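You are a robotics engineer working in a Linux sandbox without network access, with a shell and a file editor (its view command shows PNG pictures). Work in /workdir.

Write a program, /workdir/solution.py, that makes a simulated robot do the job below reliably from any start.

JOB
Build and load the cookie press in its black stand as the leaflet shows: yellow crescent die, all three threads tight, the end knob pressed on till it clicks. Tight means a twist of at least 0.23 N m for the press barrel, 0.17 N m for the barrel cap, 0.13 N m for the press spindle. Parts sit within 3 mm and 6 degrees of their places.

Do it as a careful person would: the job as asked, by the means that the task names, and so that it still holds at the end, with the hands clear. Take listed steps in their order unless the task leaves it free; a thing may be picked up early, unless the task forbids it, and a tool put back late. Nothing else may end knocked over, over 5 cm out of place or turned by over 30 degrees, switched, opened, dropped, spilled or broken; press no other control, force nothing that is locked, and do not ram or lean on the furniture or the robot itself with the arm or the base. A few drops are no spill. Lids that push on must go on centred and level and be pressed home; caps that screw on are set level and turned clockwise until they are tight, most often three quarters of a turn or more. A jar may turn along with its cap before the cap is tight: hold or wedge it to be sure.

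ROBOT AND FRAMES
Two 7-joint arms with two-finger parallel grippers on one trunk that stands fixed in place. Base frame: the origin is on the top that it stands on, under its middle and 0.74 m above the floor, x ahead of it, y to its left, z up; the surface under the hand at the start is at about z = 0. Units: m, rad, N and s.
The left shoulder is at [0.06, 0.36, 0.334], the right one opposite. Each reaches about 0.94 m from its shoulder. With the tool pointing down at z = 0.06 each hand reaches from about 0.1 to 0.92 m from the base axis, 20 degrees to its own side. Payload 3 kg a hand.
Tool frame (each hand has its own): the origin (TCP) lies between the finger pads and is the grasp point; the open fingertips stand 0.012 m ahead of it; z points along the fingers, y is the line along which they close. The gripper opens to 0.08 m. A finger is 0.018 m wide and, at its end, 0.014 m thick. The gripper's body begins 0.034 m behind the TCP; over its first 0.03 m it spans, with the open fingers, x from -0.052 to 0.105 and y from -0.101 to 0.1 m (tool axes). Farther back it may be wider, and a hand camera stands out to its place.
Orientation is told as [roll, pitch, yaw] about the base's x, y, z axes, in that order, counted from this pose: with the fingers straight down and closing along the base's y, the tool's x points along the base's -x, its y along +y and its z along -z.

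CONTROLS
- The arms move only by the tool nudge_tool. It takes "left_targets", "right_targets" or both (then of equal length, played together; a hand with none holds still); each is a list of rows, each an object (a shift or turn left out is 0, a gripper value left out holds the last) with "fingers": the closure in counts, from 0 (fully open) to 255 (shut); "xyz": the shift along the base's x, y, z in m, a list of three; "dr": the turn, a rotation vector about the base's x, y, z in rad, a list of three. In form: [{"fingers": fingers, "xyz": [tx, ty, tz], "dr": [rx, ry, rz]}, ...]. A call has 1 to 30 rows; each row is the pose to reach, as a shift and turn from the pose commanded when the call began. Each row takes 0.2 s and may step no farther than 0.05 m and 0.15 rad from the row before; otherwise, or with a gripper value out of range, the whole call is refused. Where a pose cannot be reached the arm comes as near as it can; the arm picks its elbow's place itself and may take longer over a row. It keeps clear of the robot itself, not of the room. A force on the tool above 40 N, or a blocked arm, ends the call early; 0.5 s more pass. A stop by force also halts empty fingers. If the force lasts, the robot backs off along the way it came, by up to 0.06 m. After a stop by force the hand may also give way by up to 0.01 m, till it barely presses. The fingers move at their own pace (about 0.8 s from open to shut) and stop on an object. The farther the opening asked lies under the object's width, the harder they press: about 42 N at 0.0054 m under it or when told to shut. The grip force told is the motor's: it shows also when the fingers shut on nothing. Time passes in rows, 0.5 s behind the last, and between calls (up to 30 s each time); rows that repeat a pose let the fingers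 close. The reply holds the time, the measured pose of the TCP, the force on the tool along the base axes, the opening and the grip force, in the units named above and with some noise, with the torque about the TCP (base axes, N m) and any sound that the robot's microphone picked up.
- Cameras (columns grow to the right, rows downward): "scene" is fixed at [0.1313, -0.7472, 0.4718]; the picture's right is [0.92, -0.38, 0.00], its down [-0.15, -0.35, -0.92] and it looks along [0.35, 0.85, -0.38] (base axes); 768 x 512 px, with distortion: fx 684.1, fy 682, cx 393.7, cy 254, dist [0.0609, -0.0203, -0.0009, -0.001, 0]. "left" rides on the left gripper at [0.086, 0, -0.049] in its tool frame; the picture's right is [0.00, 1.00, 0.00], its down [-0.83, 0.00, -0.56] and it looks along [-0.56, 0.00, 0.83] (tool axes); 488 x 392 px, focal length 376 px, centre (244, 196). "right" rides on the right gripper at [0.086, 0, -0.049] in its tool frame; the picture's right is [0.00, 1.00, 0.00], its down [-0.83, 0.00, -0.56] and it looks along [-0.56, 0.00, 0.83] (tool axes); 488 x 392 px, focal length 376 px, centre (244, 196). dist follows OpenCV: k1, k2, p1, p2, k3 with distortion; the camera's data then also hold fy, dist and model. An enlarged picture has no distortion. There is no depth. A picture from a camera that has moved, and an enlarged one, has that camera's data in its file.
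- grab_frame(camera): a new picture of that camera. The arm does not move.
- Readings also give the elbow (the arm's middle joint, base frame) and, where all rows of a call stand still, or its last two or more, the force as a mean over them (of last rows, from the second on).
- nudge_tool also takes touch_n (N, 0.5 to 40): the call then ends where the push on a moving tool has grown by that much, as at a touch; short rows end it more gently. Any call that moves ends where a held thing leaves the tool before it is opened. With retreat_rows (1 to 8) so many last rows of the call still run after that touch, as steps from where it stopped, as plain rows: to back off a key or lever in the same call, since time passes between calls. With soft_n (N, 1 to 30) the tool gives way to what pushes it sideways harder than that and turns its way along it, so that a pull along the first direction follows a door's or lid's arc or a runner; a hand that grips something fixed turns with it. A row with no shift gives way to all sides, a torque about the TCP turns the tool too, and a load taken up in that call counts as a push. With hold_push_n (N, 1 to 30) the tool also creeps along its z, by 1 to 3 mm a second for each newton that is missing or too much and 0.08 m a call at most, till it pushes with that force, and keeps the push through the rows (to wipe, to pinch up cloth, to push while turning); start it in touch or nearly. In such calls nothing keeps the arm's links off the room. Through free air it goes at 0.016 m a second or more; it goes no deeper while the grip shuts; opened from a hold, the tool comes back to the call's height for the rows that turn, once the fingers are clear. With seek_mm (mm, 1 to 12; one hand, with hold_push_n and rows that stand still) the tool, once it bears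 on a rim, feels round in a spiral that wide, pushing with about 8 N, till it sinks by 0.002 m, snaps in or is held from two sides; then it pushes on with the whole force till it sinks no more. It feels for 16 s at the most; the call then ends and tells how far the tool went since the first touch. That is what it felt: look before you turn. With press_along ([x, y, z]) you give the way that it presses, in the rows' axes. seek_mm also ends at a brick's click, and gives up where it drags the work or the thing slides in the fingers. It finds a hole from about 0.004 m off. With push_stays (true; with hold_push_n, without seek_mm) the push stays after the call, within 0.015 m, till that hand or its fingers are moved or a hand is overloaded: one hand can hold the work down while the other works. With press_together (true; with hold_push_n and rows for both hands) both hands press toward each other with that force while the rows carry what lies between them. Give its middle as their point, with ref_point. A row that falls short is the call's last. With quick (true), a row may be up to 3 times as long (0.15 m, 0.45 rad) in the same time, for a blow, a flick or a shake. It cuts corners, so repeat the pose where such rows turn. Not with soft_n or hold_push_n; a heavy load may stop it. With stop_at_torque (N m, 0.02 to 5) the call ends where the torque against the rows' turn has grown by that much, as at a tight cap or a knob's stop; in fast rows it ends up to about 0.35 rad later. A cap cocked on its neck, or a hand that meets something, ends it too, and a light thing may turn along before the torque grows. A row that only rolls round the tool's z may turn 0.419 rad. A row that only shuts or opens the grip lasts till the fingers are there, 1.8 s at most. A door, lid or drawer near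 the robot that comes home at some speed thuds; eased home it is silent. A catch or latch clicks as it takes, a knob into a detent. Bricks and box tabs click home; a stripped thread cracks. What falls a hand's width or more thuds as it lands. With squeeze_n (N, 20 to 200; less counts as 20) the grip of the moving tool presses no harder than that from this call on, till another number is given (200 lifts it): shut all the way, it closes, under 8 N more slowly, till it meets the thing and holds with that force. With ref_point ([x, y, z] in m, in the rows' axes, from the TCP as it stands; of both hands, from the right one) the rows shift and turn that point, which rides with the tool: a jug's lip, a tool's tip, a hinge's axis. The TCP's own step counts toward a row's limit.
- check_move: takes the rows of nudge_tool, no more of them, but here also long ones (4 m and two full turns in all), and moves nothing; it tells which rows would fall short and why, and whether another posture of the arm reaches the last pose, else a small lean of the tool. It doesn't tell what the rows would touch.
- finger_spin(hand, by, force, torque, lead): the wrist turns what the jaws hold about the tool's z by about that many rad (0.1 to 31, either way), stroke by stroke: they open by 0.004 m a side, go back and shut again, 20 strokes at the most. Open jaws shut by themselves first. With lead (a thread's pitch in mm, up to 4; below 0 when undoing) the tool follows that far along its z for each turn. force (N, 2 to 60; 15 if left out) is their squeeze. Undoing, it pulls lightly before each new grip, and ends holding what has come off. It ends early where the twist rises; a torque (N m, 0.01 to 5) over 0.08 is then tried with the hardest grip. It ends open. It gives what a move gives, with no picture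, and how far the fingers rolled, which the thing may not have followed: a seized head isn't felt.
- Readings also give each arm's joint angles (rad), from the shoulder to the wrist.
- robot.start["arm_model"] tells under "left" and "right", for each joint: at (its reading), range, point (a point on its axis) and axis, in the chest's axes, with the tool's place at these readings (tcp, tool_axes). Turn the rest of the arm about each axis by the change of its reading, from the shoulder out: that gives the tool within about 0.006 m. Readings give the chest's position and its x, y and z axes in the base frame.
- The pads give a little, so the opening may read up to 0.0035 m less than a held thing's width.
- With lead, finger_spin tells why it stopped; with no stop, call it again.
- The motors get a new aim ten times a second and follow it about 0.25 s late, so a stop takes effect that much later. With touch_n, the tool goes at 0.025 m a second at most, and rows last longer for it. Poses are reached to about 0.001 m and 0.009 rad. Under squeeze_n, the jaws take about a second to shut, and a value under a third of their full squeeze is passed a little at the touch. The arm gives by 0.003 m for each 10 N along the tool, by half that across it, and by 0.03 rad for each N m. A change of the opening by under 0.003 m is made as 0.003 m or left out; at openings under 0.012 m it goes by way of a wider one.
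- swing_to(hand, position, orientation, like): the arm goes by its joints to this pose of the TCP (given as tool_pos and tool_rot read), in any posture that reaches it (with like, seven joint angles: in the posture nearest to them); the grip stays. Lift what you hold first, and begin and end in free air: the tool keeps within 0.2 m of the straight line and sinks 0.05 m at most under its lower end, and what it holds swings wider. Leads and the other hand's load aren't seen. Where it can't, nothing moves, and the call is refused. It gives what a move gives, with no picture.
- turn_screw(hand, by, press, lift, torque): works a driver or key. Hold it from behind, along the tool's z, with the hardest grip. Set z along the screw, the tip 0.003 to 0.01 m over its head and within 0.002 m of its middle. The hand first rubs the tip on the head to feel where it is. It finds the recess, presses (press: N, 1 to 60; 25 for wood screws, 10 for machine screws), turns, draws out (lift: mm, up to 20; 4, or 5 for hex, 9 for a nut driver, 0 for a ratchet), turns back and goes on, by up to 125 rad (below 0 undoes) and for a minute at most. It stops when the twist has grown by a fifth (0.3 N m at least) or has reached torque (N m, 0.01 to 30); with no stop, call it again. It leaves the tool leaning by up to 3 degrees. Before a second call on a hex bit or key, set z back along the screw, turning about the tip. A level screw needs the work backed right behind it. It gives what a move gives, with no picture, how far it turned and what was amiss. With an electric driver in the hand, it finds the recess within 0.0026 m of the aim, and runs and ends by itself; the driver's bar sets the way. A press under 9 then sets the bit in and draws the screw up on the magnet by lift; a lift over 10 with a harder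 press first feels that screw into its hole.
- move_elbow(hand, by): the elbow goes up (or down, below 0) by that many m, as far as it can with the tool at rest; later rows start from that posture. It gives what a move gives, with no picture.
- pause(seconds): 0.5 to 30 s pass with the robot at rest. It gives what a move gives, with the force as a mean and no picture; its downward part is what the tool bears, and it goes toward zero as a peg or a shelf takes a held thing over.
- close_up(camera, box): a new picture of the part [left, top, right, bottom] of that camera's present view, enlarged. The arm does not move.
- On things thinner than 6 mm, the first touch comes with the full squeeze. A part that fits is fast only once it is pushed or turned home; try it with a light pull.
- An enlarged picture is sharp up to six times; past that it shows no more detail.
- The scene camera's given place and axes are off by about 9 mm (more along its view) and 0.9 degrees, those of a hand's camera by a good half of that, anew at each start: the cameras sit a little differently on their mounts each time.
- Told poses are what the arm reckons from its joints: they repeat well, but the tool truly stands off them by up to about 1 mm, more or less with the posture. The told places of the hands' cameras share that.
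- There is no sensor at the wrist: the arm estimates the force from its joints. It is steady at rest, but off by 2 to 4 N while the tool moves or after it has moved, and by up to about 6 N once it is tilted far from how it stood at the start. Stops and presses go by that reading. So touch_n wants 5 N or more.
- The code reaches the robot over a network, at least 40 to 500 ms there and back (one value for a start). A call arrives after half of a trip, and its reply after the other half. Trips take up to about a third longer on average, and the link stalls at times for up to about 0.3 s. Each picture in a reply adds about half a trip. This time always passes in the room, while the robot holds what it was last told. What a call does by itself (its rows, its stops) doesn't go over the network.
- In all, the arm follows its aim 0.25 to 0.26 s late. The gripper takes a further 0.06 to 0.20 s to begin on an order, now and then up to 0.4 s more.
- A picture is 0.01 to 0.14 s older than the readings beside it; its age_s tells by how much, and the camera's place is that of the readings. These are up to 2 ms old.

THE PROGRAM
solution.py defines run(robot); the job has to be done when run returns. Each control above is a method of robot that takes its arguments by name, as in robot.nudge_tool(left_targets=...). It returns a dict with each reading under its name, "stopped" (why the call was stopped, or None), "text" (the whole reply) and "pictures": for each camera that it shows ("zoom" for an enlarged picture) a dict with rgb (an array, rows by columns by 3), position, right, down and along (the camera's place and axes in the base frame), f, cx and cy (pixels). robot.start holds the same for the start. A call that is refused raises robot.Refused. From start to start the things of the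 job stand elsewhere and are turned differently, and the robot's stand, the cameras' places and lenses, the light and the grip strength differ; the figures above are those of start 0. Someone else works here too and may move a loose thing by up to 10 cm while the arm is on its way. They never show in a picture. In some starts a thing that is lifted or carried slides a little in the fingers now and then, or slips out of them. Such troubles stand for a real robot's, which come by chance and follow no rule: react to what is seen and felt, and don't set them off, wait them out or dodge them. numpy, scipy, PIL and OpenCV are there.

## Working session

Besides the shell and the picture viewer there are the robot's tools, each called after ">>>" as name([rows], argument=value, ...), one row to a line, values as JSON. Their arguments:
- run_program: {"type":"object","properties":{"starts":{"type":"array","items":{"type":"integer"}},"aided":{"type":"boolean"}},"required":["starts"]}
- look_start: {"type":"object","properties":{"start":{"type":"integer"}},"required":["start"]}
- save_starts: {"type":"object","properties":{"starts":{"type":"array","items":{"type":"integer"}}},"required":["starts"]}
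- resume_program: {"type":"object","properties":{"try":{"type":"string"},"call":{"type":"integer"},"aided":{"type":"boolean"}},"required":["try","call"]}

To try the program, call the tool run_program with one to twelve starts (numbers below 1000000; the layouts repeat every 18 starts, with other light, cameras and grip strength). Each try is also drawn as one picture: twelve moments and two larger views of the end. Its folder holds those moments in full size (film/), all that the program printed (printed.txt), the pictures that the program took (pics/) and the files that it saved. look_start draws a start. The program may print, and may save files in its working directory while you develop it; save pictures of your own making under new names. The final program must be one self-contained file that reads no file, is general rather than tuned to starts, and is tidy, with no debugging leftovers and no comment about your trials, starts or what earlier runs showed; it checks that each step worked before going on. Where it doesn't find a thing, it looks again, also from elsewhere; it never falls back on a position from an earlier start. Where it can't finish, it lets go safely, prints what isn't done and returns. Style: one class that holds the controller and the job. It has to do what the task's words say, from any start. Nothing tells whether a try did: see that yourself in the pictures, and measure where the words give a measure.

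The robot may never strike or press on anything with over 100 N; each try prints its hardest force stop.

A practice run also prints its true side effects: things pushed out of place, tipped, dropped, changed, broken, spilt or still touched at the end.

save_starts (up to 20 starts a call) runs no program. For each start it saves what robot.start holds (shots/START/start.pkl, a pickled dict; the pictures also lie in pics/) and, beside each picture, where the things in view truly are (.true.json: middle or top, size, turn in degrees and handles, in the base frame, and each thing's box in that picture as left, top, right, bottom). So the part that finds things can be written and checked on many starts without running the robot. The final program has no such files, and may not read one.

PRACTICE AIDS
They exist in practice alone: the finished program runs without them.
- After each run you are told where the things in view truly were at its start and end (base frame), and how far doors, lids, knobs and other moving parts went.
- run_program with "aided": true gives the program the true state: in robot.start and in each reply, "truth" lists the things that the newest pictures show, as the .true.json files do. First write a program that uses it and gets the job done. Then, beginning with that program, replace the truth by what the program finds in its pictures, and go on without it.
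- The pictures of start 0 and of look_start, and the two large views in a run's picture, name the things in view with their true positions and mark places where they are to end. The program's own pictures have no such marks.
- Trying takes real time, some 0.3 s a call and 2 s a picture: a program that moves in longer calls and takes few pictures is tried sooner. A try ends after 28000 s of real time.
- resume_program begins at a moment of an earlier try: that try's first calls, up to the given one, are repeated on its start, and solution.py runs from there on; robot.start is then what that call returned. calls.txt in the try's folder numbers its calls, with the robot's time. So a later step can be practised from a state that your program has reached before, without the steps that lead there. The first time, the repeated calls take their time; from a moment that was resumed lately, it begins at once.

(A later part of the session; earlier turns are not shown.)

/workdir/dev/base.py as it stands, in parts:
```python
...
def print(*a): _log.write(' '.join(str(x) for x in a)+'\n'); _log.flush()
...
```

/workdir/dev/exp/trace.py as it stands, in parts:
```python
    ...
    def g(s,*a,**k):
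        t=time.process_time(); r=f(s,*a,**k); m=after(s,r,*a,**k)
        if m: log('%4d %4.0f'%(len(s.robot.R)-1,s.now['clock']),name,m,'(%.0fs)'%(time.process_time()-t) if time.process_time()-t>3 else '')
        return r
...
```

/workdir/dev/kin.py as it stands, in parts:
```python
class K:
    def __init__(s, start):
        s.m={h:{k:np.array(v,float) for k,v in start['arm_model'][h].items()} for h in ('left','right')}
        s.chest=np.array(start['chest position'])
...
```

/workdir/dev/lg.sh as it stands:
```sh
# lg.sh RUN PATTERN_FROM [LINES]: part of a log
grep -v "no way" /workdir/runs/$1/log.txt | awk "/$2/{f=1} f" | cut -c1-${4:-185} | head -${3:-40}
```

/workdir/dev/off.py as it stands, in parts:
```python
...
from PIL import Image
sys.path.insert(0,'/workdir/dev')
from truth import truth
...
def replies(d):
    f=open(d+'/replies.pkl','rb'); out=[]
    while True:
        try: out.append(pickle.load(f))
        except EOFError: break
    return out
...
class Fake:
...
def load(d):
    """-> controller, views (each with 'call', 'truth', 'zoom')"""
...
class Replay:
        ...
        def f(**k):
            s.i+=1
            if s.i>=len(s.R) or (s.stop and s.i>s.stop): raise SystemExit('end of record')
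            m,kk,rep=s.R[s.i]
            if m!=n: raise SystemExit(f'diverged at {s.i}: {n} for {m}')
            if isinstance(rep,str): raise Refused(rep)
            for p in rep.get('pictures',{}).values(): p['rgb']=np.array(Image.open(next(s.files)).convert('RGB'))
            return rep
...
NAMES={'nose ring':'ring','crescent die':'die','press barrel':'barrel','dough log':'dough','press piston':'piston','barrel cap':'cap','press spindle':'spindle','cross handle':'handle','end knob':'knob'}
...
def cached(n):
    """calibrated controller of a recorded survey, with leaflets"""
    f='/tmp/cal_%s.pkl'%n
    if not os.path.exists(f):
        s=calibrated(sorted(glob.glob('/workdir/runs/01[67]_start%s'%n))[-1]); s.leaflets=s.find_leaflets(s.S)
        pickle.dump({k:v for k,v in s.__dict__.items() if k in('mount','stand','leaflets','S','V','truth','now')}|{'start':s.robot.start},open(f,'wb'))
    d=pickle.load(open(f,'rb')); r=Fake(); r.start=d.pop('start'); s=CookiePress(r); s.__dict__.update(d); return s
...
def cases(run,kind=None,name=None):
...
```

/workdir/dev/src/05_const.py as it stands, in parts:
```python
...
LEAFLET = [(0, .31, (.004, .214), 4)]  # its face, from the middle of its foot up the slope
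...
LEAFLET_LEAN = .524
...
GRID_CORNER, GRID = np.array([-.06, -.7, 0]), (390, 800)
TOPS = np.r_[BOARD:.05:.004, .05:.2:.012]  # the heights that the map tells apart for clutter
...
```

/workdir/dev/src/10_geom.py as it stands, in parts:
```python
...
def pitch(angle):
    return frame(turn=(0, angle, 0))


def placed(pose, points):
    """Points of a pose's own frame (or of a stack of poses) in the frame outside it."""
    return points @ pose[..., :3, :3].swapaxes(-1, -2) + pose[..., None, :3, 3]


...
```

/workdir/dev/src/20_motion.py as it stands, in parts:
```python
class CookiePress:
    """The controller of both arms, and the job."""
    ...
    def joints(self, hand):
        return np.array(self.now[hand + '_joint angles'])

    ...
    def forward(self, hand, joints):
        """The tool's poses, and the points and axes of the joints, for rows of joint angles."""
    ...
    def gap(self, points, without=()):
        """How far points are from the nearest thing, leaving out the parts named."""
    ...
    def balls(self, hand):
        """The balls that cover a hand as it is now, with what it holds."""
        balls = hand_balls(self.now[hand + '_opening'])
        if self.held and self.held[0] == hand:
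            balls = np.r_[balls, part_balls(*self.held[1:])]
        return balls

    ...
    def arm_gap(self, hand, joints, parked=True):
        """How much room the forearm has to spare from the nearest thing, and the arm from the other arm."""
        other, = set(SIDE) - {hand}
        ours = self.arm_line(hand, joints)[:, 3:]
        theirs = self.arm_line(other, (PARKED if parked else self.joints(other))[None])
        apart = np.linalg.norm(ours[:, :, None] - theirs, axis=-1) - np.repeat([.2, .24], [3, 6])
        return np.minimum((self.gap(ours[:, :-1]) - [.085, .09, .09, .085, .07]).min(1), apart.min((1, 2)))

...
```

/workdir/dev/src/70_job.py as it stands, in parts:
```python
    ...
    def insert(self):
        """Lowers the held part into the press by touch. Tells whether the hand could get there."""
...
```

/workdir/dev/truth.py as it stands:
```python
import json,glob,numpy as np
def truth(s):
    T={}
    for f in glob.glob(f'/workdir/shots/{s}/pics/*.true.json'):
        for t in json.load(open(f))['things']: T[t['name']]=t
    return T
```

```bash
cd /workdir; cat > dev/moved.py <<'E'
"""moved.py RUNS: when things that are not part of the job moved"""
import sys; sys.path.insert(0,'/workdir/dev')
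from off import *
for run in sys.argv[1:]:
    R=replies('/workdir/runs/'+run); last={}
    for i,(n,k,r) in enumerate(R):
        if isinstance(r,str): continue
        for t in r.get('truth',[]):
            if t['name'] in NAMES or 'centre' not in t: continue
            key=t['name']; x=np.r_[t['centre'],t.get('yaw',0),t.get('tilt',0)]
            olds=last.setdefault(key,[]); near=[o for o in olds if np.abs(o[1]-x)[:3].max()<.0025 and np.abs(o[1]-x)[3:].max()<4]
            if near: near[0][0]=i; continue
            if olds:
                o=min(olds,key=lambda o:np.abs(o[1]-x)[:3].max())
                if np.abs(o[1]-x)[:3].max()<.06: print(run,key,'calls %d..%d'%(o[0],i),o[1],'->',x)
            olds.append([i,x])
E
python3 dev/moved.py 024_start1 024_start5 024_start10 024_start4 023_start10 023_start11| cut -c1-200 | head -30; python3 - <<'E'
import sys; sys.path.insert(0,'/workdir/dev')
from off import *
R=replies('/workdir/runs/024_start1'); T={}
for n,k,r in R[:140]:
    if not isinstance(r,str): T.update({(t['name'],tuple(t.get('centre',[]))):t for t in r.get('truth',[])})
for t in T.values():
    if t['name'] not in NAMES: print({k:v for k,v in t.items() if k in('name','centre','size','yaw')})
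E
```

```text
024_start1 upper bearing block calls 189..190 [  0.393   0.405   0.019 -90.      0.   ] -> [  0.406   0.408   0.019 -81.      0.   ]
024_start1 thumb nut calls 183..190 [  0.46    0.37    0.008 -90.      0.   ] -> [  0.464   0.371   0.008 -80.      0.   ]
024_start1 thumb nut calls 213..214 [  0.464   0.371   0.008 -80.      0.   ] -> [  0.465   0.369   0.008 -76.      0.   ]
024_start1 thumb nut calls 215..216 [  0.465   0.369   0.008 -76.      0.   ] -> [  0.494   0.366   0.014 -93.     90.   ]
024_start1 upper bearing block calls 215..216 [  0.406   0.408   0.019 -81.      0.   ] -> [  0.426   0.407   0.019 -41.      0.   ]
024_start5 cookie press leaflet calls 196..200 [  0.601   0.072   0.133 -82.      0.   ] -> [  0.597   0.067   0.133 -81.      0.   ]
{'name': 'cookie press leaflet', 'centre': [0.582, -0.031, 0.133], 'size': [0.42, 0.193, 0.265], 'yaw': -96.0}
{'name': 'spindle board', 'centre': [0.32, -0.225, 0.019], 'size': [0.25, 0.17, 0.038], 'yaw': -90.0}
{'name': 'thumb nut', 'centre': [0.46, 0.37, 0.008], 'size': [0.03, 0.03, 0.016], 'yaw': -90.0}
{'name': 'die board', 'centre': [0.29, 0.172, 0.008], 'size': [0.25, 0.17, 0.016], 'yaw': -92.0}
{'name': 'flower die', 'centre': [0.242, 0.088, 0.018], 'size': [0.044, 0.044, 0.004], 'yaw': -92.0}
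{'name': 'upper bearing block', 'centre': [0.393, 0.405, 0.019], 'size': [0.023, 0.038, 0.038], 'yaw': -90.0}
{'name': 'star die', 'centre': [0.248, 0.258, 0.018], 'size': [0.044, 0.044, 0.004], 'yaw': -92.0}
{'name': 'plain roller', 'centre': [0.356, 0.929, 0.036], 'size': [0.176, 0.04, 0.04], 'yaw': -90.0}
{'name': 'handwheel roller', 'centre': [0.266, 0.92, 0.036], 'size': [0.193, 0.056, 0.056], 'yaw': -90.0}
{'name': 'roller rest', 'centre': [0.31, 0.935, 0.02], 'size': [0.15, 0.16, 0.039], 'yaw': -90.0}
{'name': 'middle bearing block', 'centre': [0.325, 0.406, 0.021], 'size': [0.023, 0.038, 0.041], 'yaw': -88.0}
{'name': 'middle bearing block', 'centre': [0.325, 0.475, 0.021], 'size': [0.023, 0.038, 0.041], 'yaw': -90.0}
{'name': 'lower bearing block', 'centre': [0.257, 0.405, 0.009], 'size': [0.023, 0.038, 0.018], 'yaw': -90.0}
{'name': 'lower bearing block', 'centre': [0.257, 0.475, 0.009], 'size': [0.023, 0.038, 0.018], 'yaw': -90.0}
{'name': 'upper bearing block', 'centre': [0.393, 0.475, 0.019], 'size': [0.023, 0.038, 0.038], 'yaw': -90.0}
{'name': 'dough chute', 'centre': [0.47, 0.48, 0.017], 'size': [0.092, 0.056, 0.034], 'yaw': -90.0}
{'name': 'dough roller leaflet', 'centre': [0.634, 0.67, 0.133], 'size': [0.42, 0.193, 0.265], 'yaw': -90.0}
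```

```bash
cd /workdir; bash dev/lg.sh 024_start5 "study barrel" 32; echo; bash dev/lg.sh 024_start5 "study knob" 22; grep -B4 -A3 "fell short" runs/024_start10/log.txt | cut -c1-200; grep -c "no way" runs/024_start*/log.txt; grep -c REFUSED runs/024_start*/log.txt
```

```text
 190  438 study barrel mid [0.5319 0.3194 0.0259] t92.2 y-31.4 true [0.532, 0.319, 0.025] t93 y155.0 share 0.30 
 192  445 approach left tool [0.5559 0.3553 0.0339 t23.1 y63.9] grip [5.6 0.0 4.9 | -53.8 -0.0 -84.9] direct False 
          last look: shift [ 0.5  0.  -0.2] share 0.42
          last look: shift [ 0.   0.2 -0. ] share 0.42
 201  459 pick open 0.0447 force 26.5 grip [5.4 0.0 5.3 | -53.7 0.0 -84.7] 
   !!! Trying again: there is no room to put the barrel down
   !!! Trying again: there is no room to put the barrel down
 210  494 check_grip [5.9 0.1 5.8 | -53.8 0.0 -84.8] mid [ 0.2927 -0.0442  0.0741] true [0.291, -0.044, 0.073] t92 y62.0 share 0.32 
 212  499 glide left goal [0.3299 -0.0659 0.0356 t20.4 y-30.0] at [0.3296 -0.0659 0.0415 t20.4 y-30.0] touch F[0.4, -0.6, 0.5] 
 214  503 put_down done 
 220  515 study barrel mid [ 0.2869 -0.0488  0.0332] t93.0 y-120.6 true [0.286, -0.05, 0.033] t93 y70.0 share 0.26 
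 225  534 approach right tool [0.2618 -0.0326 0.0375 t36.0 y-21.1] grip [63.2 0.0 43.5 | -49.6 -0.0 -89.9] direct False 
 236  551 pick open 0.0452 force 26.8 grip [63.3 0.0 43.9 | -49.6 -0.0 -89.9] 
 239  557 check_grip [62.9 0.1 44.9 | -49.2 -0.0 -89.9] mid [ 0.2922 -0.0438  0.0946] true [0.292, -0.044, 0.095] t1 y32.0 share 0.41 
 241  562 glide right goal [0.2973 -0.0409 0.0793 t59.9 y30.0] at [0.2968 -0.0411 0.0856 t60.0 y30.7] touch F[-1.9, -0.2, -0.5] 
 243  566 put_down done 
 253  593 study barrel mid [ 0.2904 -0.0448  0.0553] t0.0 y-60.0 true [0.29, -0.045, 0.056] t0 y32.0 share 0.35 
 254  598 approach left tool [0.2904 -0.0448 0.0883 t0.0 y-30.0] grip [0.0 -0.0 80.0 | 0.0 0.0 -150.0] direct True 
          last look: shift [-0.4 -0.5  0. ] share 0.42
          last look: shift [-0.   0.3  0. ] share 0.42
 264  613 pick open 0.0459 force 27.3 grip [-0.7 0.0 79.7 | 0.4 0.0 -150.1] 
 268  618 check_grip [0.9 0.1 79.6 | -0.9 -0.0 -150.1] mid [0.33   0.0807 0.0851] true [0.33, 0.081, 0.085] t0 y62.0 share 0.35 
 270  622 glide left goal [0.3303 0.0809 0.0951 t0.9 y-0.2] at [0.3305 0.0803 0.0992 t1.1 y-0.3] touch F[0.7, -0.8, 0.1] 
 272  686 call [0.3307 0.0809 0.0958 t0.4 y-50.2] fingers rolled: 16.581 / strokes: 6 
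 273  712 call [0.3310 0.0806 0.0959 t0.1 y21.3] fingers rolled: 2.478 / strokes: 3 / stopped: the twist at the wrist rose to the torque asked for 
 282  730 study barrel mid [0.3303 0.0807 0.0601] t0.5 y-0.0 true [0.33, 0.08, 0.06] t0 y44.0 share 0.40 
 288  745 study dough mid [0.3349 0.3218 0.0337] t0.0 y-125.2 true [0.335, 0.321, 0.034] t0 y-92.0 share 0.62 
 290  750 approach right tool [0.3349 0.3218 0.0522 t0.0 y-20.2] grip [0.0 0.0 44.0 | 0.0 0.0 -75.0] direct True 
 307  776 pick open 0.0320 force 1.1 grip [-0.0 0.0 44.3 | -0.0 -0.0 -74.9] 
 313  784 check_grip [-0.2 0.0 44.1 | 0.2 -0.0 -74.9] mid [0.3296 0.0809 0.1458] true [0.33, 0.08, 0.146] t0 y-87.0 share 0.65 
 315  791 glide right goal [0.3300 0.0808 0.1215 t0.2 y-14.9] at [0.3299 0.0812 0.1213 t0.2 y-14.9]  F[0.0, 0.8, -0.4] 
 324  807 study dough mid [0.3312 0.0809 0.038 ] t1.3 y0.0 true [0.331, 0.08, 0.039] t0 y-87.0 share 0.67 

 487 1364 study knob mid [0.3692 0.0146 0.0077] t0.0 y-178.7 true [0.369, 0.014, 0.009] t0 y150.0 share 0.60 
 492 1377 approach right tool [0.3692 0.0134 0.0156 t10.0 y-88.7] grip [1.6 0.0 15.9 | -9.9 -0.0 -90.0] direct True 
 498 1384 glide right goal [0.3688 0.0133 0.0155 t10.0 y-88.7] at [0.3695 0.0179 0.0308 t10.4 y-88.4] ght hand): the arm was blocked (forearm on something outside); the com F[0.0, -0.1,
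   !!! Trying again: the fingers did not get round the knob
 507 1402 study knob mid [0.3693 0.0145 0.008 ] t0.0 y0.0 true [0.369, 0.014, 0.009] t0 y150.0 share 0.54 
 514 1424 approach left tool [0.3693 0.0100 0.0144 t40.0 y90.0] grip [-5.8 0.0 13.9 | 36.8 0.0 -90.0] direct True 
          last look: shift [ 0.2 -0.8  0. ] share 0.17
   !!! Trying again: the knob is no longer where it was
 528 1450 study knob unknown true [0.448, 0.073, 0.009] t0 y148.0 share 0.14 
 554 1492 map_table 12 views; missing []; leaflets ['[0.5020 0.0580 0.0000 t0.0 y8.0]', '[0.5400 0.7720 0.0000 t0.0 y0.0]'] (5s)
 565 1521 study knob mid [0.4479 0.0734 0.0081] t0.0 y0.3 true [0.448, 0.073, 0.009] t0 y148.0 share 0.47 
 569 1530 approach right tool [0.4479 0.0734 0.0161 t0.0 y-149.7] grip [0.0 -0.0 16.0 | 0.0 0.0 30.0] direct True 
 578 1543 pick open 0.0189 force 27.3 grip [-0.2 0.0 16.2 | -0.3 -0.0 30.2] 
 584 1551 check_grip [-0.2 -0.0 16.0 | -0.2 0.0 30.2] mid [0.3298 0.0811 0.2351] true [0.331, 0.081, 0.236] t0 y147.0 share 0.49 
 588 1558 glide right goal [0.3297 0.0807 0.2185 t0.2 y-149.9] at [0.3300 0.0807 0.2224 t0.3 y-149.7] touch F[-0.7, -0.1, 2.5] 
 590 1563 call heard: snap / hardest press of base, trunk or arm so far: 40 N / stops so far: 1 
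 590 1563 press {} at [0.3306 0.0822 0.2191 t0.9 y-150.1] heard: snap / hardest press of base, trunk or arm so far: 40 N / stops so far: 1 
 596 1575 study knob mid [0.3301 0.0808 0.2136] t3.6 y-0.1 true [0.33, 0.08, 0.214] t0 y147.0 share 0.63 
  89  165 glide right goal [0.2300 0.0304 0.0229 t0.7 y119.9] at [0.2300 0.0305 0.0271 t0.7 y119.8] touch F[0.3, -0.1, -0.2] 
  96  176 study ring mid [0.2305 0.0307 0.0159] t0.9 y89.6 true [0.23, 0.031, 0.016] t0 y-150.0 share 0.61 (4s)
 102  193 study die mid [0.1791 0.2142 0.0177] t0.0 y-34.4 true [0.179, 0.214, 0.018] t0 y-85.0 share 0.79 
 105  201 approach right tool [0.1796 0.2131 0.0251 t10.0 y115.6] grip [-0.4 0.0 9.5 | 9.9 0.0 -30.4] direct True 
   !!! Trying again: the right hand did not get to its place: it fell short
 119  221 study die mid [0.179  0.2141 0.0179] t0.0 y51.6 true [0.179, 0.214, 0.018] t0 y-85.0 share 0.79 
 120  225 approach right tool [0.1785 0.2130 0.0253 t10.0 y66.6] grip [-0.4 0.0 9.5 | 9.9 -0.0 -164.8] direct True 
 132  238 pick open 0.0429 force 31.2 grip [-0.1 0.0 9.4 | 10.0 -0.0 -164.4] 
runs/024_start1/log.txt:2
runs/024_start10/log.txt:3
runs/024_start4/log.txt:0
runs/024_start5/log.txt:80
runs/024_start1/log.txt:1
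runs/024_start10/log.txt:1
runs/024_start4/log.txt:0
runs/024_start5/log.txt:0
```

```bash
cd /workdir; cat >> dev/off.py <<'E'
def bare_state(run,call):
    """controller at a call, without pictures or clutter"""
    d='/workdir/runs/'+run; R=replies(d); f=open(d+'/cases.pkl','rb'); st=None
    while True:
        try: c=pickle.load(f)
        except EOFError: break
        if c['call']<=call: st=c['state']
    r=Fake(); r.start=R[0][2]; s=CookiePress(r); s.__dict__.update(st); s.clutter=np.full((*GRID,len(TOPS)),.4,np.float32)
    s.leaflets=[p@pitch(-LEAFLET_LEAN) for q,p in s.fixtures if q==LEAFLET]; s.wall=max(f[0,3] for f in s.leaflets)+.19
    s.now=[r[2] for r in R[:call+1] if not isinstance(r[2],str) and 'left_tool_pos' in r[2]][-1]; return s
E
cat > /tmp/a.py <<'E'
import sys,time; sys.path.insert(0,'/workdir/dev')
from off import *
R=replies('/workdir/runs/024_start5')
print(R[0][2]['arm_model']['right']['axis'],R[0][2]['arm_model']['right']['point'],R[0][2]['arm_model']['right']['at'])
for call,h in ((498,'right'),(196,'left'),(197,'left'),(198,'left'),(199,'left'),(200,'left')):
    s=bare_state('024_start5',call); q=s.joints(h); T,P,A=s.forward(h,q[None]); w=P[0,4]; a=A[0,5]
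    b=s.balls(h); g=s.gap(placed(T[0],b[:,:3]),['barrel','knob'])-b[:,3]; g[placed(T[0],b[:,:3])[:,2]<.04]=1
    print(call,R[call][0],'q',q,'wrist',w,'gaps -/0/+',s.gap(w+np.array([-.08,0,.08])[:,None]*a),'arm_gap',s.arm_gap(h,q[None]),'hand',g.min().round(4),b[g.argmin()],placed(T[0],b[:,:3])[g.argmin()], [t['centre'] for t in R[call][2].get('truth',[]) if 'press leaflet' in t['name']])
E
python3 /tmp/a.py
```

```text
[[0.0, 0.0, 1.0], [-0.3846, 0.9231, 0.0], [0.0721, 0.0301, 0.9969], [-0.4581, 0.8889, 0.0064], [0.7049, 0.3676, -0.6066], [-0.4624, 0.8867, 0.0001], [0.0007, 0.0005, -1.0]] [[0.06, -0.36, 0.0], [0.06, -0.36, 0.0], [0.0828, -0.3505, 0.3151], [0.1559, -0.3128, 0.3086], [0.4712, -0.1491, 0.1413], [0.4712, -0.1491, 0.1413], [0.5493, -0.1083, 0.0344]] [0.39479, 0.07819, 0.08133, 2.14466, -0.00785, 0.91822, 0.48084]
498 nudge_tool q [ 1.323  0.496 -0.328  2.375  1.087  0.281 -1.606] wrist [ 0.2824 -0.0182  0.2351] gaps -/0/+ [0.1677 0.1002 0.0486] arm_gap [0.0302] hand -0.0016 [-0.04   0.    -0.064  0.025] [0.3688 0.0467 0.1014] [[0.597, 0.066, 0.133]]
196 close_up q [-0.096  0.527  0.065  2.068  0.113  0.932 -2.19 ] wrist [0.5603 0.378  0.2809] gaps -/0/+ [0.0519 0.0948 0.1247] arm_gap [0.0248] hand 0.012 [-0.014  0.095 -0.042  0.011] [0.6537 0.3045 0.0754] [[0.601, 0.072, 0.133]]
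197 nudge_tool q [-0.099  0.565  0.07   2.082  0.12   0.89  -2.19 ] wrist [0.5538 0.3767 0.2584] gaps -/0/+ [0.0458 0.0944 0.1196] arm_gap [0.0244] hand 0.0116 [-0.014  0.095 -0.042  0.011] [0.6457 0.303  0.0524] []
198 nudge_tool q [-0.099  0.565  0.07   2.082  0.12   0.89  -2.19 ] wrist [0.5538 0.3767 0.2584] gaps -/0/+ [0.0458 0.0944 0.1196] arm_gap [0.0244] hand 0.0116 [-0.014  0.095 -0.042  0.011] [0.6457 0.303  0.0524] []
199 pause q [-0.099  0.565  0.07   2.082  0.12   0.89  -2.19 ] wrist [0.5538 0.3767 0.2584] gaps -/0/+ [0.0458 0.0944 0.1196] arm_gap [0.0244] hand 0.0116 [-0.014  0.095 -0.042  0.011] [0.6457 0.303  0.0524] []
200 nudge_tool q [-0.108  0.433  0.079  2.107  0.117  0.998 -2.178] wrist [0.5528 0.3772 0.3168] gaps -/0/+ [0.0791 0.0957 0.1487] arm_gap [0.0257] hand 0.0109 [-0.014  0.095 -0.042  0.011] [0.6444 0.3021 0.1108] [[0.597, 0.067, 0.133]]
```

```bash
cd /workdir && ls && ls dev dev/src dev/exp runs | head -100 && cat dev/src/00_head* dev/src/05_const* dev/src/10_geom*
```

```text
dev
m.png
m0.png
m1.png
m2.png
pics
runs
shots
solution.py
start0
dev:
am.py
base.py
build.sh
cal1.py
close.py
dims.py
ed.py
exp
kin.py
leaf.py
lg.sh
mont.py
moved.py
off.py
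refus.py
rep.py
show.sh
slides.py
src
stat.py
sweep.py
track.py
truth.py

dev/exp:
cases.py
collect.py
log.py
survey1.py
trace.py

dev/src:
00_head.py
05_const.py
10_geom.py
20_motion.py
30_vision.py
35_fit.py
40_map.py
50_look.py
60_grasp.py
70_job.py

runs:
002_start2
003_start2
004_start2
005_start3
006_start3
007_start3
008_start3
009_start3
010_start3
011_start3
012_start3
013_start3
014_start3
015_start1
015_start10
015_start5
016_start0
016_start1
016_start10
016_start3
016_start5
016_start7
017_start0
017_start1
017_start10
017_start11
017_start15
017_start16
017_start5
017_start7
018_start0
018_start2
018_start3
018_start7
019_start3
020_start0
021_start3
022_start3
023_start1
023_start10
023_start11
023_start5
024_start1
024_start10
024_start4
024_start5
"""Builds and loads the cookie press in its stand.

The hand cameras are calibrated on the screws of the stand and map the table. Each part is
then found by fitting its shape to the edges in the pictures, stood upright if need be, taken
from above and set on the press by touch. Poses are 4x4 matrices in the base frame.
"""
import contextlib
import functools
import itertools

import cv2
import numpy as np
from scipy import ndimage
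from scipy.optimize import least_squares
from scipy.spatial.transform import Rotation

SIDE = {'left': 1, 'right': -1}
DOWN = np.diag([-1., 1., -1., 1.])  # the tool with its fingers straight down
LENS = np.array([.086, 0, -.049])  # the hand camera in the tool frame
LENS_LEAN = .598  # the angle between the fingers and that camera's line of sight
EYE = np.array([[0, -np.cos(LENS_LEAN), -np.sin(LENS_LEAN), 0], [1, 0, 0, 0],
                [0, -np.sin(LENS_LEAN), np.cos(LENS_LEAN), 0], [0, 0, 0, 1]])  # its axes
VIEW, FOCAL = np.array([488, 392]), 376  # its picture's size and focal length in pixels
FULL_OPENING = .08
SCREWS = np.array([(x, y, .0075) for x in (.035, -.035) for y in (.035, -.035)])  # on the stand

# A part's frame lies in the middle of its underside, with z up as it sits in the press.
# solid, holes: its prisms, each (bottom, top, half width, sides); 0 sides mean round, a box has two half widths.
# tilts: the ways in which it may rest. grips: where on its axis to take it, and its width there; best first.
# slant: how far off its axis the fingers may point when it goes into the press.
# entry, rest, seat: its height as it meets the press, when it has gone in, and when it is home.
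# A part without a rest goes in farther than the fingers can follow, and is let go over the rim.
PARTS = {
    'ring': dict(solid=[(.0007, .0198, .0277, 6)], holes=[(.0007, .0033, .0168, 0), (.0033, .0198, .0243, 0)],
                 colour='red', tilts=(0, .35, 1.57, 2.8, 3.14), grips=[(.014, .0555), (.01, .0555)],
                 slant=.3, entry=.012, rest=.006, seat=.006),
    'die': dict(solid=[(0, .004, .022, 0)], holes=[], reversible=True,
                colour='yellow', tilts=(0, .35), grips=[(.0025, .044)],
                slant=.3, entry=.026, seat=.009),
    'barrel': dict(solid=[(0, .094, .023, 0), (.017, .0267, .0262, 0)], holes=[(0, .094, .0215, 0)], clear=True,
                   colour='pale', tilts=(0, 1.63, 3.14), grips=[(.073, .046), (.06, .046), (.047, .046), (.006, .046)],
                   slant=0, entry=.026, rest=.0195, seat=.013, twist=.55),
    'dough': dict(solid=[(.001, .051, .017, 0)], holes=[], reversible=True, soft=True,
                  colour='yellow', tilts=(0, .3, 1.57), grips=[(.037, .0343), (.028, .0343)],
                  slant=.3, entry=.108, seat=.013, play=.005),
    'piston': dict(solid=[(.001, .011, .019, 0), (.011, .039, .0075, 0)], holes=[],
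                   colour='pale', tilts=(0, .35, 1.95), grips=[(.032, .0145)],
                   slant=.3, entry=.108, seat=.065),
    'cap': dict(solid=[(.0005, .0155, .028, 0), (.0155, .03, .011, 0)], holes=[(.0005, .012, .0235, 0), (.012, .03, .0063, 0)],
                colour='red', tilts=(0, .35, 1.57, 2.5, 3.14), grips=[(.011, .056), (.007, .056)],
                slant=0, entry=.107, rest=.103, seat=.096, twist=.42),
    'spindle': dict(solid=[(0, .076, .005, 0), (.076, .085, .0112, 0), (.085, .099, .006, 6), (.099, .1085, .004, 0)], holes=[],
                    colour='steel', tilts=(0, 1.5), grips=[(.078, .0225)],
                    slant=1.6, entry=.126, rest=.114, seat=.105, twist=.3),
    'handle': dict(solid=[(.0005, .014, (.0445, .006), 4), (.0005, .014, .0142, 0)], holes=[(.0005, .014, .0063, 6)], reversible=True,
                   colour='black', tilts=(0, .45, 1.57), grips=[(.007, .028), (.0115, .028)],
                   slant=.3, entry=.215, rest=.191, seat=.191),
    'knob': dict(solid=[(0, .013, .01, 0), (.005, .016, .008, 0)], holes=[(0, .002, .0043, 0)],
                 colour='red', tilts=(0, .5, 1.57, 3.14), grips=[(.009, .02), (.011, .02), (.005, .02)],
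                 slant=1.4, entry=.215, rest=.2065, seat=.2055),
}
COLOURS = ['red', 'yellow', 'black', 'pale', 'steel']
TRUNK = [(0, 1.2, .05, 0), (0, .1, (.07, .09), 4)]
ARM_BASE = [(0, .36, .09, 0)]
STAND = [(0, .0075, (.042, .042), 4), (0, .012, .035, 0)]
MURKY = .058  # lower down in the barrel, nothing shows clearly through its wall
HOLDER = [(0, .03, .013, 0)]  # the wooden one that the spindle stands in
BOARD = .008  # its thickness
LEAFLET = [(0, .31, (.004, .214), 4)]  # its face, from the middle of its foot up the slope
LEAFLET_PROP = [(0, .2, (.05, .2), 4)]  # the room behind it
LEAFLET_LEAN = .524
CELL, LEVEL = .002, .004  # the table's map: the width of its cells and the step between its levels
GRID_CORNER, GRID = np.array([-.06, -.7, 0]), (390, 800)
TOPS = np.r_[BOARD:.05:.004, .05:.2:.012]  # the heights that the map tells apart for clutter
SURVEY = {  # where the cameras go to see the table: x, y, z and their lean
    'right': [(.36, -.4, .58, 0), (.24, -.32, .52, 0), (.18, -.24, .5, .5),
              (.36, -.16, .58, 0), (.24, -.08, .52, 0), (.28, 0, .6, .45)],
    'left': [(.36, .56, .58, 0), (.28, .48, .6, .45), (.24, .4, .52, 0),
             (.36, .32, .58, 0), (.18, .24, .5, .5), (.24, .16, .52, 0)],
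}
PARKED = np.array([.1, -.3, -1, 2, -.3, 1.2, -.8])  # an arm's joints when it is out of the way
PLAY = .014  # how much wider than a part the fingers open


def frame(place=(0, 0, 0), turn=(0, 0, 0)):
    """The pose at a place, turned by a rotation vector."""
    pose = np.eye(4)
    pose[:3, :3] = cv2.Rodrigues(np.array(turn, float))[0]
    pose[:3, 3] = place
    return pose


def rise(height):
    return frame((0, 0, height))


def spin(angle):
    return frame(turn=(0, 0, angle))


def pitch(angle):
    return frame(turn=(0, angle, 0))


def placed(pose, points):
    """Points of a pose's own frame (or of a stack of poses) in the frame outside it."""
    return points @ pose[..., :3, :3].swapaxes(-1, -2) + pose[..., None, :3, 3]


def turn_between(start, goal):
    return Rotation.from_matrix(goal[..., :3, :3] @ start[..., :3, :3].swapaxes(-1, -2)).as_rotvec()


def joint_distance(out, beyond):
    """The signed distance from a prism of what lies so far out from its sides and beyond its ends."""
    return np.where((out > 0) & (beyond > 0), np.hypot(out, beyond), np.maximum(out, beyond))


def prism_distance(prism, points):
    """The signed distance of points from a prism, given in the prism's own frame."""
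    bottom, top, across, sides = prism
    x, y = np.abs(points[..., 0]), np.abs(points[..., 1])
    if sides == 4:
        out = np.maximum(x - across[0], y - across[1])
    elif sides == 6:
        out = np.maximum(x, x / 2 + y * .866) - across
    else:
        out = np.hypot(x, y) - across
    return joint_distance(out, np.maximum(bottom - points[..., 2], points[..., 2] - top))


def distance(prisms, pose, points):
    """The signed distance of points from a body of prisms at a pose."""
    inside = (points - pose[:3, 3]) @ pose[:3, :3]
    return np.min([prism_distance(prism, inside) for prism in prisms], axis=0)


def finger_corners(opening):
    """Points on the edges of the two fingers in the tool frame."""
    return np.array([[(x, side * (opening / 2 + y), z) for x in (-.009, 0, .009)
                      for z, thick in ((.012, .014), (0, .016), (-.012, .022), (-.024, .027))
                      for y in (0, thick)] for side in (-1, 1)])


def hand_balls(opening):
    """Balls (x, y, z, radius) in the tool frame that cover the hand and its camera."""
    fingers = np.pad(finger_corners(opening).reshape(-1, 3), ((0, 0), (0, 1)))
    palm = [(x, y, -.042, .011) for x in (-.014, .014) for y in np.linspace(-.095, .095, 9)]
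    body = [(0, y, z, .03) for y in np.linspace(-.078, .078, 5) for z in (-.064, -.085)]
    rest = [(-.04, 0, -.064, .025), (.05, 0, -.078, .018), (.085, 0, -.067, .029),
            (0, 0, -.145, .068), (0, 0, -.207, .065)]
    return np.concatenate([fingers, palm, body, rest])


def view_pose(target, away, lean, yaw):
    """The tool pose whose camera looks at a target from so far away, leaning off the vertical."""
    tool = spin(yaw) @ pitch(LENS_LEAN - lean) @ DOWN
    sight = np.array([np.sin(lean) * np.cos(yaw), np.sin(lean) * np.sin(yaw), -np.cos(lean)])
    return frame(target - away * sight - tool[:3, :3] @ LENS) @ tool


def prism_edges(prism, eye, spacing):
    """Points along the edges of a prism, and their directions. A round one has its outline from an eye."""
    bottom, top, across, sides = prism
    if sides == 4:
        corners = np.array([(1, 1), (-1, 1), (-1, -1), (1, -1)]) * across
    else:
        count = sides or int(2 * np.pi * across / spacing) + 4
        angles = (np.arange(count) + .5) * 2 * np.pi / count
        corners = np.c_[np.cos(angles), np.sin(angles)] * across / np.cos(np.pi / count)
    uprights = corners
    if not sides:
        angles = np.arctan2(eye[1], eye[0]) + np.arccos(across / max(np.hypot(*eye[:2]), across)) * np.array([-1, 1])
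        uprights = np.c_[np.cos(angles), np.sin(angles)] * across
    starts = np.concatenate([np.c_[corners, np.full(len(corners), z)] for z in (bottom, top)]
                            + [np.c_[uprights, np.full(len(uprights), bottom)]])
    rim = np.c_[np.roll(corners, -1, 0) - corners, np.zeros(len(corners))]
    runs = np.concatenate([rim, rim, np.tile([0, 0, top - bottom], (len(uprights), 1))])
    lengths = np.linalg.norm(runs, axis=1)
    counts = np.maximum(np.int32(lengths / spacing), 1)
    edge = np.repeat(np.arange(len(runs)), counts)
    along = (np.arange(len(edge)) - (np.cumsum(counts) - counts)[edge] + .5) / counts[edge]
    return starts[edge] + runs[edge] * along[:, None], (runs / lengths[:, None])[edge]


def visible_edges(shape, eye, spacing):
    """The points and directions of a shape's edges that an eye sees, all in the shape's frame."""
    edges = ([prism_edges(prism, eye, spacing) for prism in shape['solid']]
             + [prism_edges(hole, eye, spacing * min(hole[2] / .012, 1)) for hole in shape['holes']])
    points, directions = (np.concatenate(column) for column in zip(*edges))
    sight = (eye - points) / np.linalg.norm(eye - points, axis=1, keepdims=True)
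    rays = points + sight * np.r_[0, .0005, .0015:.058:.0028][:, None, None]
    depth = depth_in(shape, rays)
    seen = ((depth.min(0) > -.0001) | shape.get('clear', False)) & (np.abs(depth[0]) < .0001)
    return points[seen], directions[seen]


def height_of(shape):
    return max(prism[1] for prism in shape['solid'])


def corners_of(prisms, spacing=.006):
    """Points on the edges of a body's prisms."""
    return np.concatenate([prism_edges(prism, np.array([1., 0, 0]), spacing)[0] for prism in prisms])


def depth_in(shape, points):
    """The signed distance of points from a shape with its holes, in the shape's frame."""
    return np.max([distance(shape['solid'], np.eye(4), points)]
                  + [-prism_distance(hole, points) for hole in shape['holes']], axis=0)


@functools.cache
def templates(name):
    """The ways in which a part may rest: poses over the origin, and the map's entries that speak for each.

    An entry is a layer of the map, a level and a shift in cells. There are three sets for each pose:
    the edges, the part's own colour, and the surroundings, which should not have that colour.
    """
    shape = PARTS[name]
    corners = corners_of(shape['solid'])
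    spacing = len(corners) * .006 / 110
    cloud = np.random.default_rng(0).uniform(corners.min(0), corners.max(0), (4000, 3))
    inner = cloud[depth_in(dict(shape, holes=[]) if name == 'barrel' else shape, cloud) < -.0006][:30]
    colour = 4 + COLOURS.index(shape['colour'])
    found = []
    for tilt in shape['tilts']:
        tipped = frame(turn=(tilt, 0, 0)) @ spin(np.pi / 6 * (shape['solid'][0][3] == 6)) @ rise(-height_of(shape) / 2)
        tipped = rise(-placed(tipped, corners)[:, 2].min()) @ tipped
        points, directions = visible_edges(shape, (np.array([0, 0, 3]) - tipped[:3, 3]) @ tipped[:3, :3], spacing)
        points, directions = placed(tipped, points), directions @ tipped[:3, :3].T
        points, directions = (column[np.abs(directions[:, 2]) < .8] for column in (points, directions))
        normals = np.cross(directions, (0, 0, 1))
        beside = np.r_[points + .006 * normals, points - .006 * normals]
        plumb = beside + np.arange(-.11, .11, .003)[:, None, None] * (0, 0, 1)
        outer = beside[distance(shape['solid'], tipped, plumb).min(0) > .003]
        alike = np.sin(tilt) < .1 and not shape['solid'][0][3]
        for yaw in np.linspace(0, 2 * np.pi, 1 if alike else int(800 * np.abs(points[:, :2]).max()) + 4, endpoint=False):
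            layers = np.round((np.arctan2(normals[:, 1], normals[:, 0]) + yaw) * 4 / np.pi) % 4
            sets = []
            for layer, places in ((layers, points), (colour, placed(tipped, inner)), (-1, outer[::len(outer) // 24 + 1])):
                cells = np.round(placed(spin(yaw), places)[:, (2, 0, 1)] / (LEVEL, CELL, CELL))
                sets.append(np.int32(np.c_[np.broadcast_to(layer, len(cells)), cells]))
            found.append((spin(yaw) @ tipped, sets))
    return found


def middle_of(name, pose):
    return placed(pose, np.array([[0, 0, height_of(PARTS[name]) / 2]]))[0]


def underside_of(name, pose):
    return placed(pose, corners_of(PARTS[name]['solid']))[:, 2].min()


def tilt_of(pose):
    return np.arccos(np.clip(pose[..., 2, 2], -1, 1))


def reversed_pose(name, pose):
    """A part's pose, turned end for end about its middle."""
    return pose @ rise(height_of(PARTS[name])) @ frame(turn=(np.pi, 0, 0))


def part_balls(name, grip):
    """Balls in the tool frame on the edges of a part that is held at a pose."""
    return np.pad(placed(grip, corners_of(PARTS[name]['solid'], .015)), ((0, 0), (0, 1)))


def yaw_of(pose):
    return np.arctan2(pose[1, 0], pose[0, 0])


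def centred(name, grip):
    """A part's pose in the tool once the fingers have closed on it: its axis lies midway between them."""
    axis = grip[:3, 2] * (1, 0, 1)
    grip = frame(turn=np.cross(grip[:3, 2], axis / np.linalg.norm(axis))) @ grip
    return frame((0, -grip[1, 3], 0)) @ grip
```

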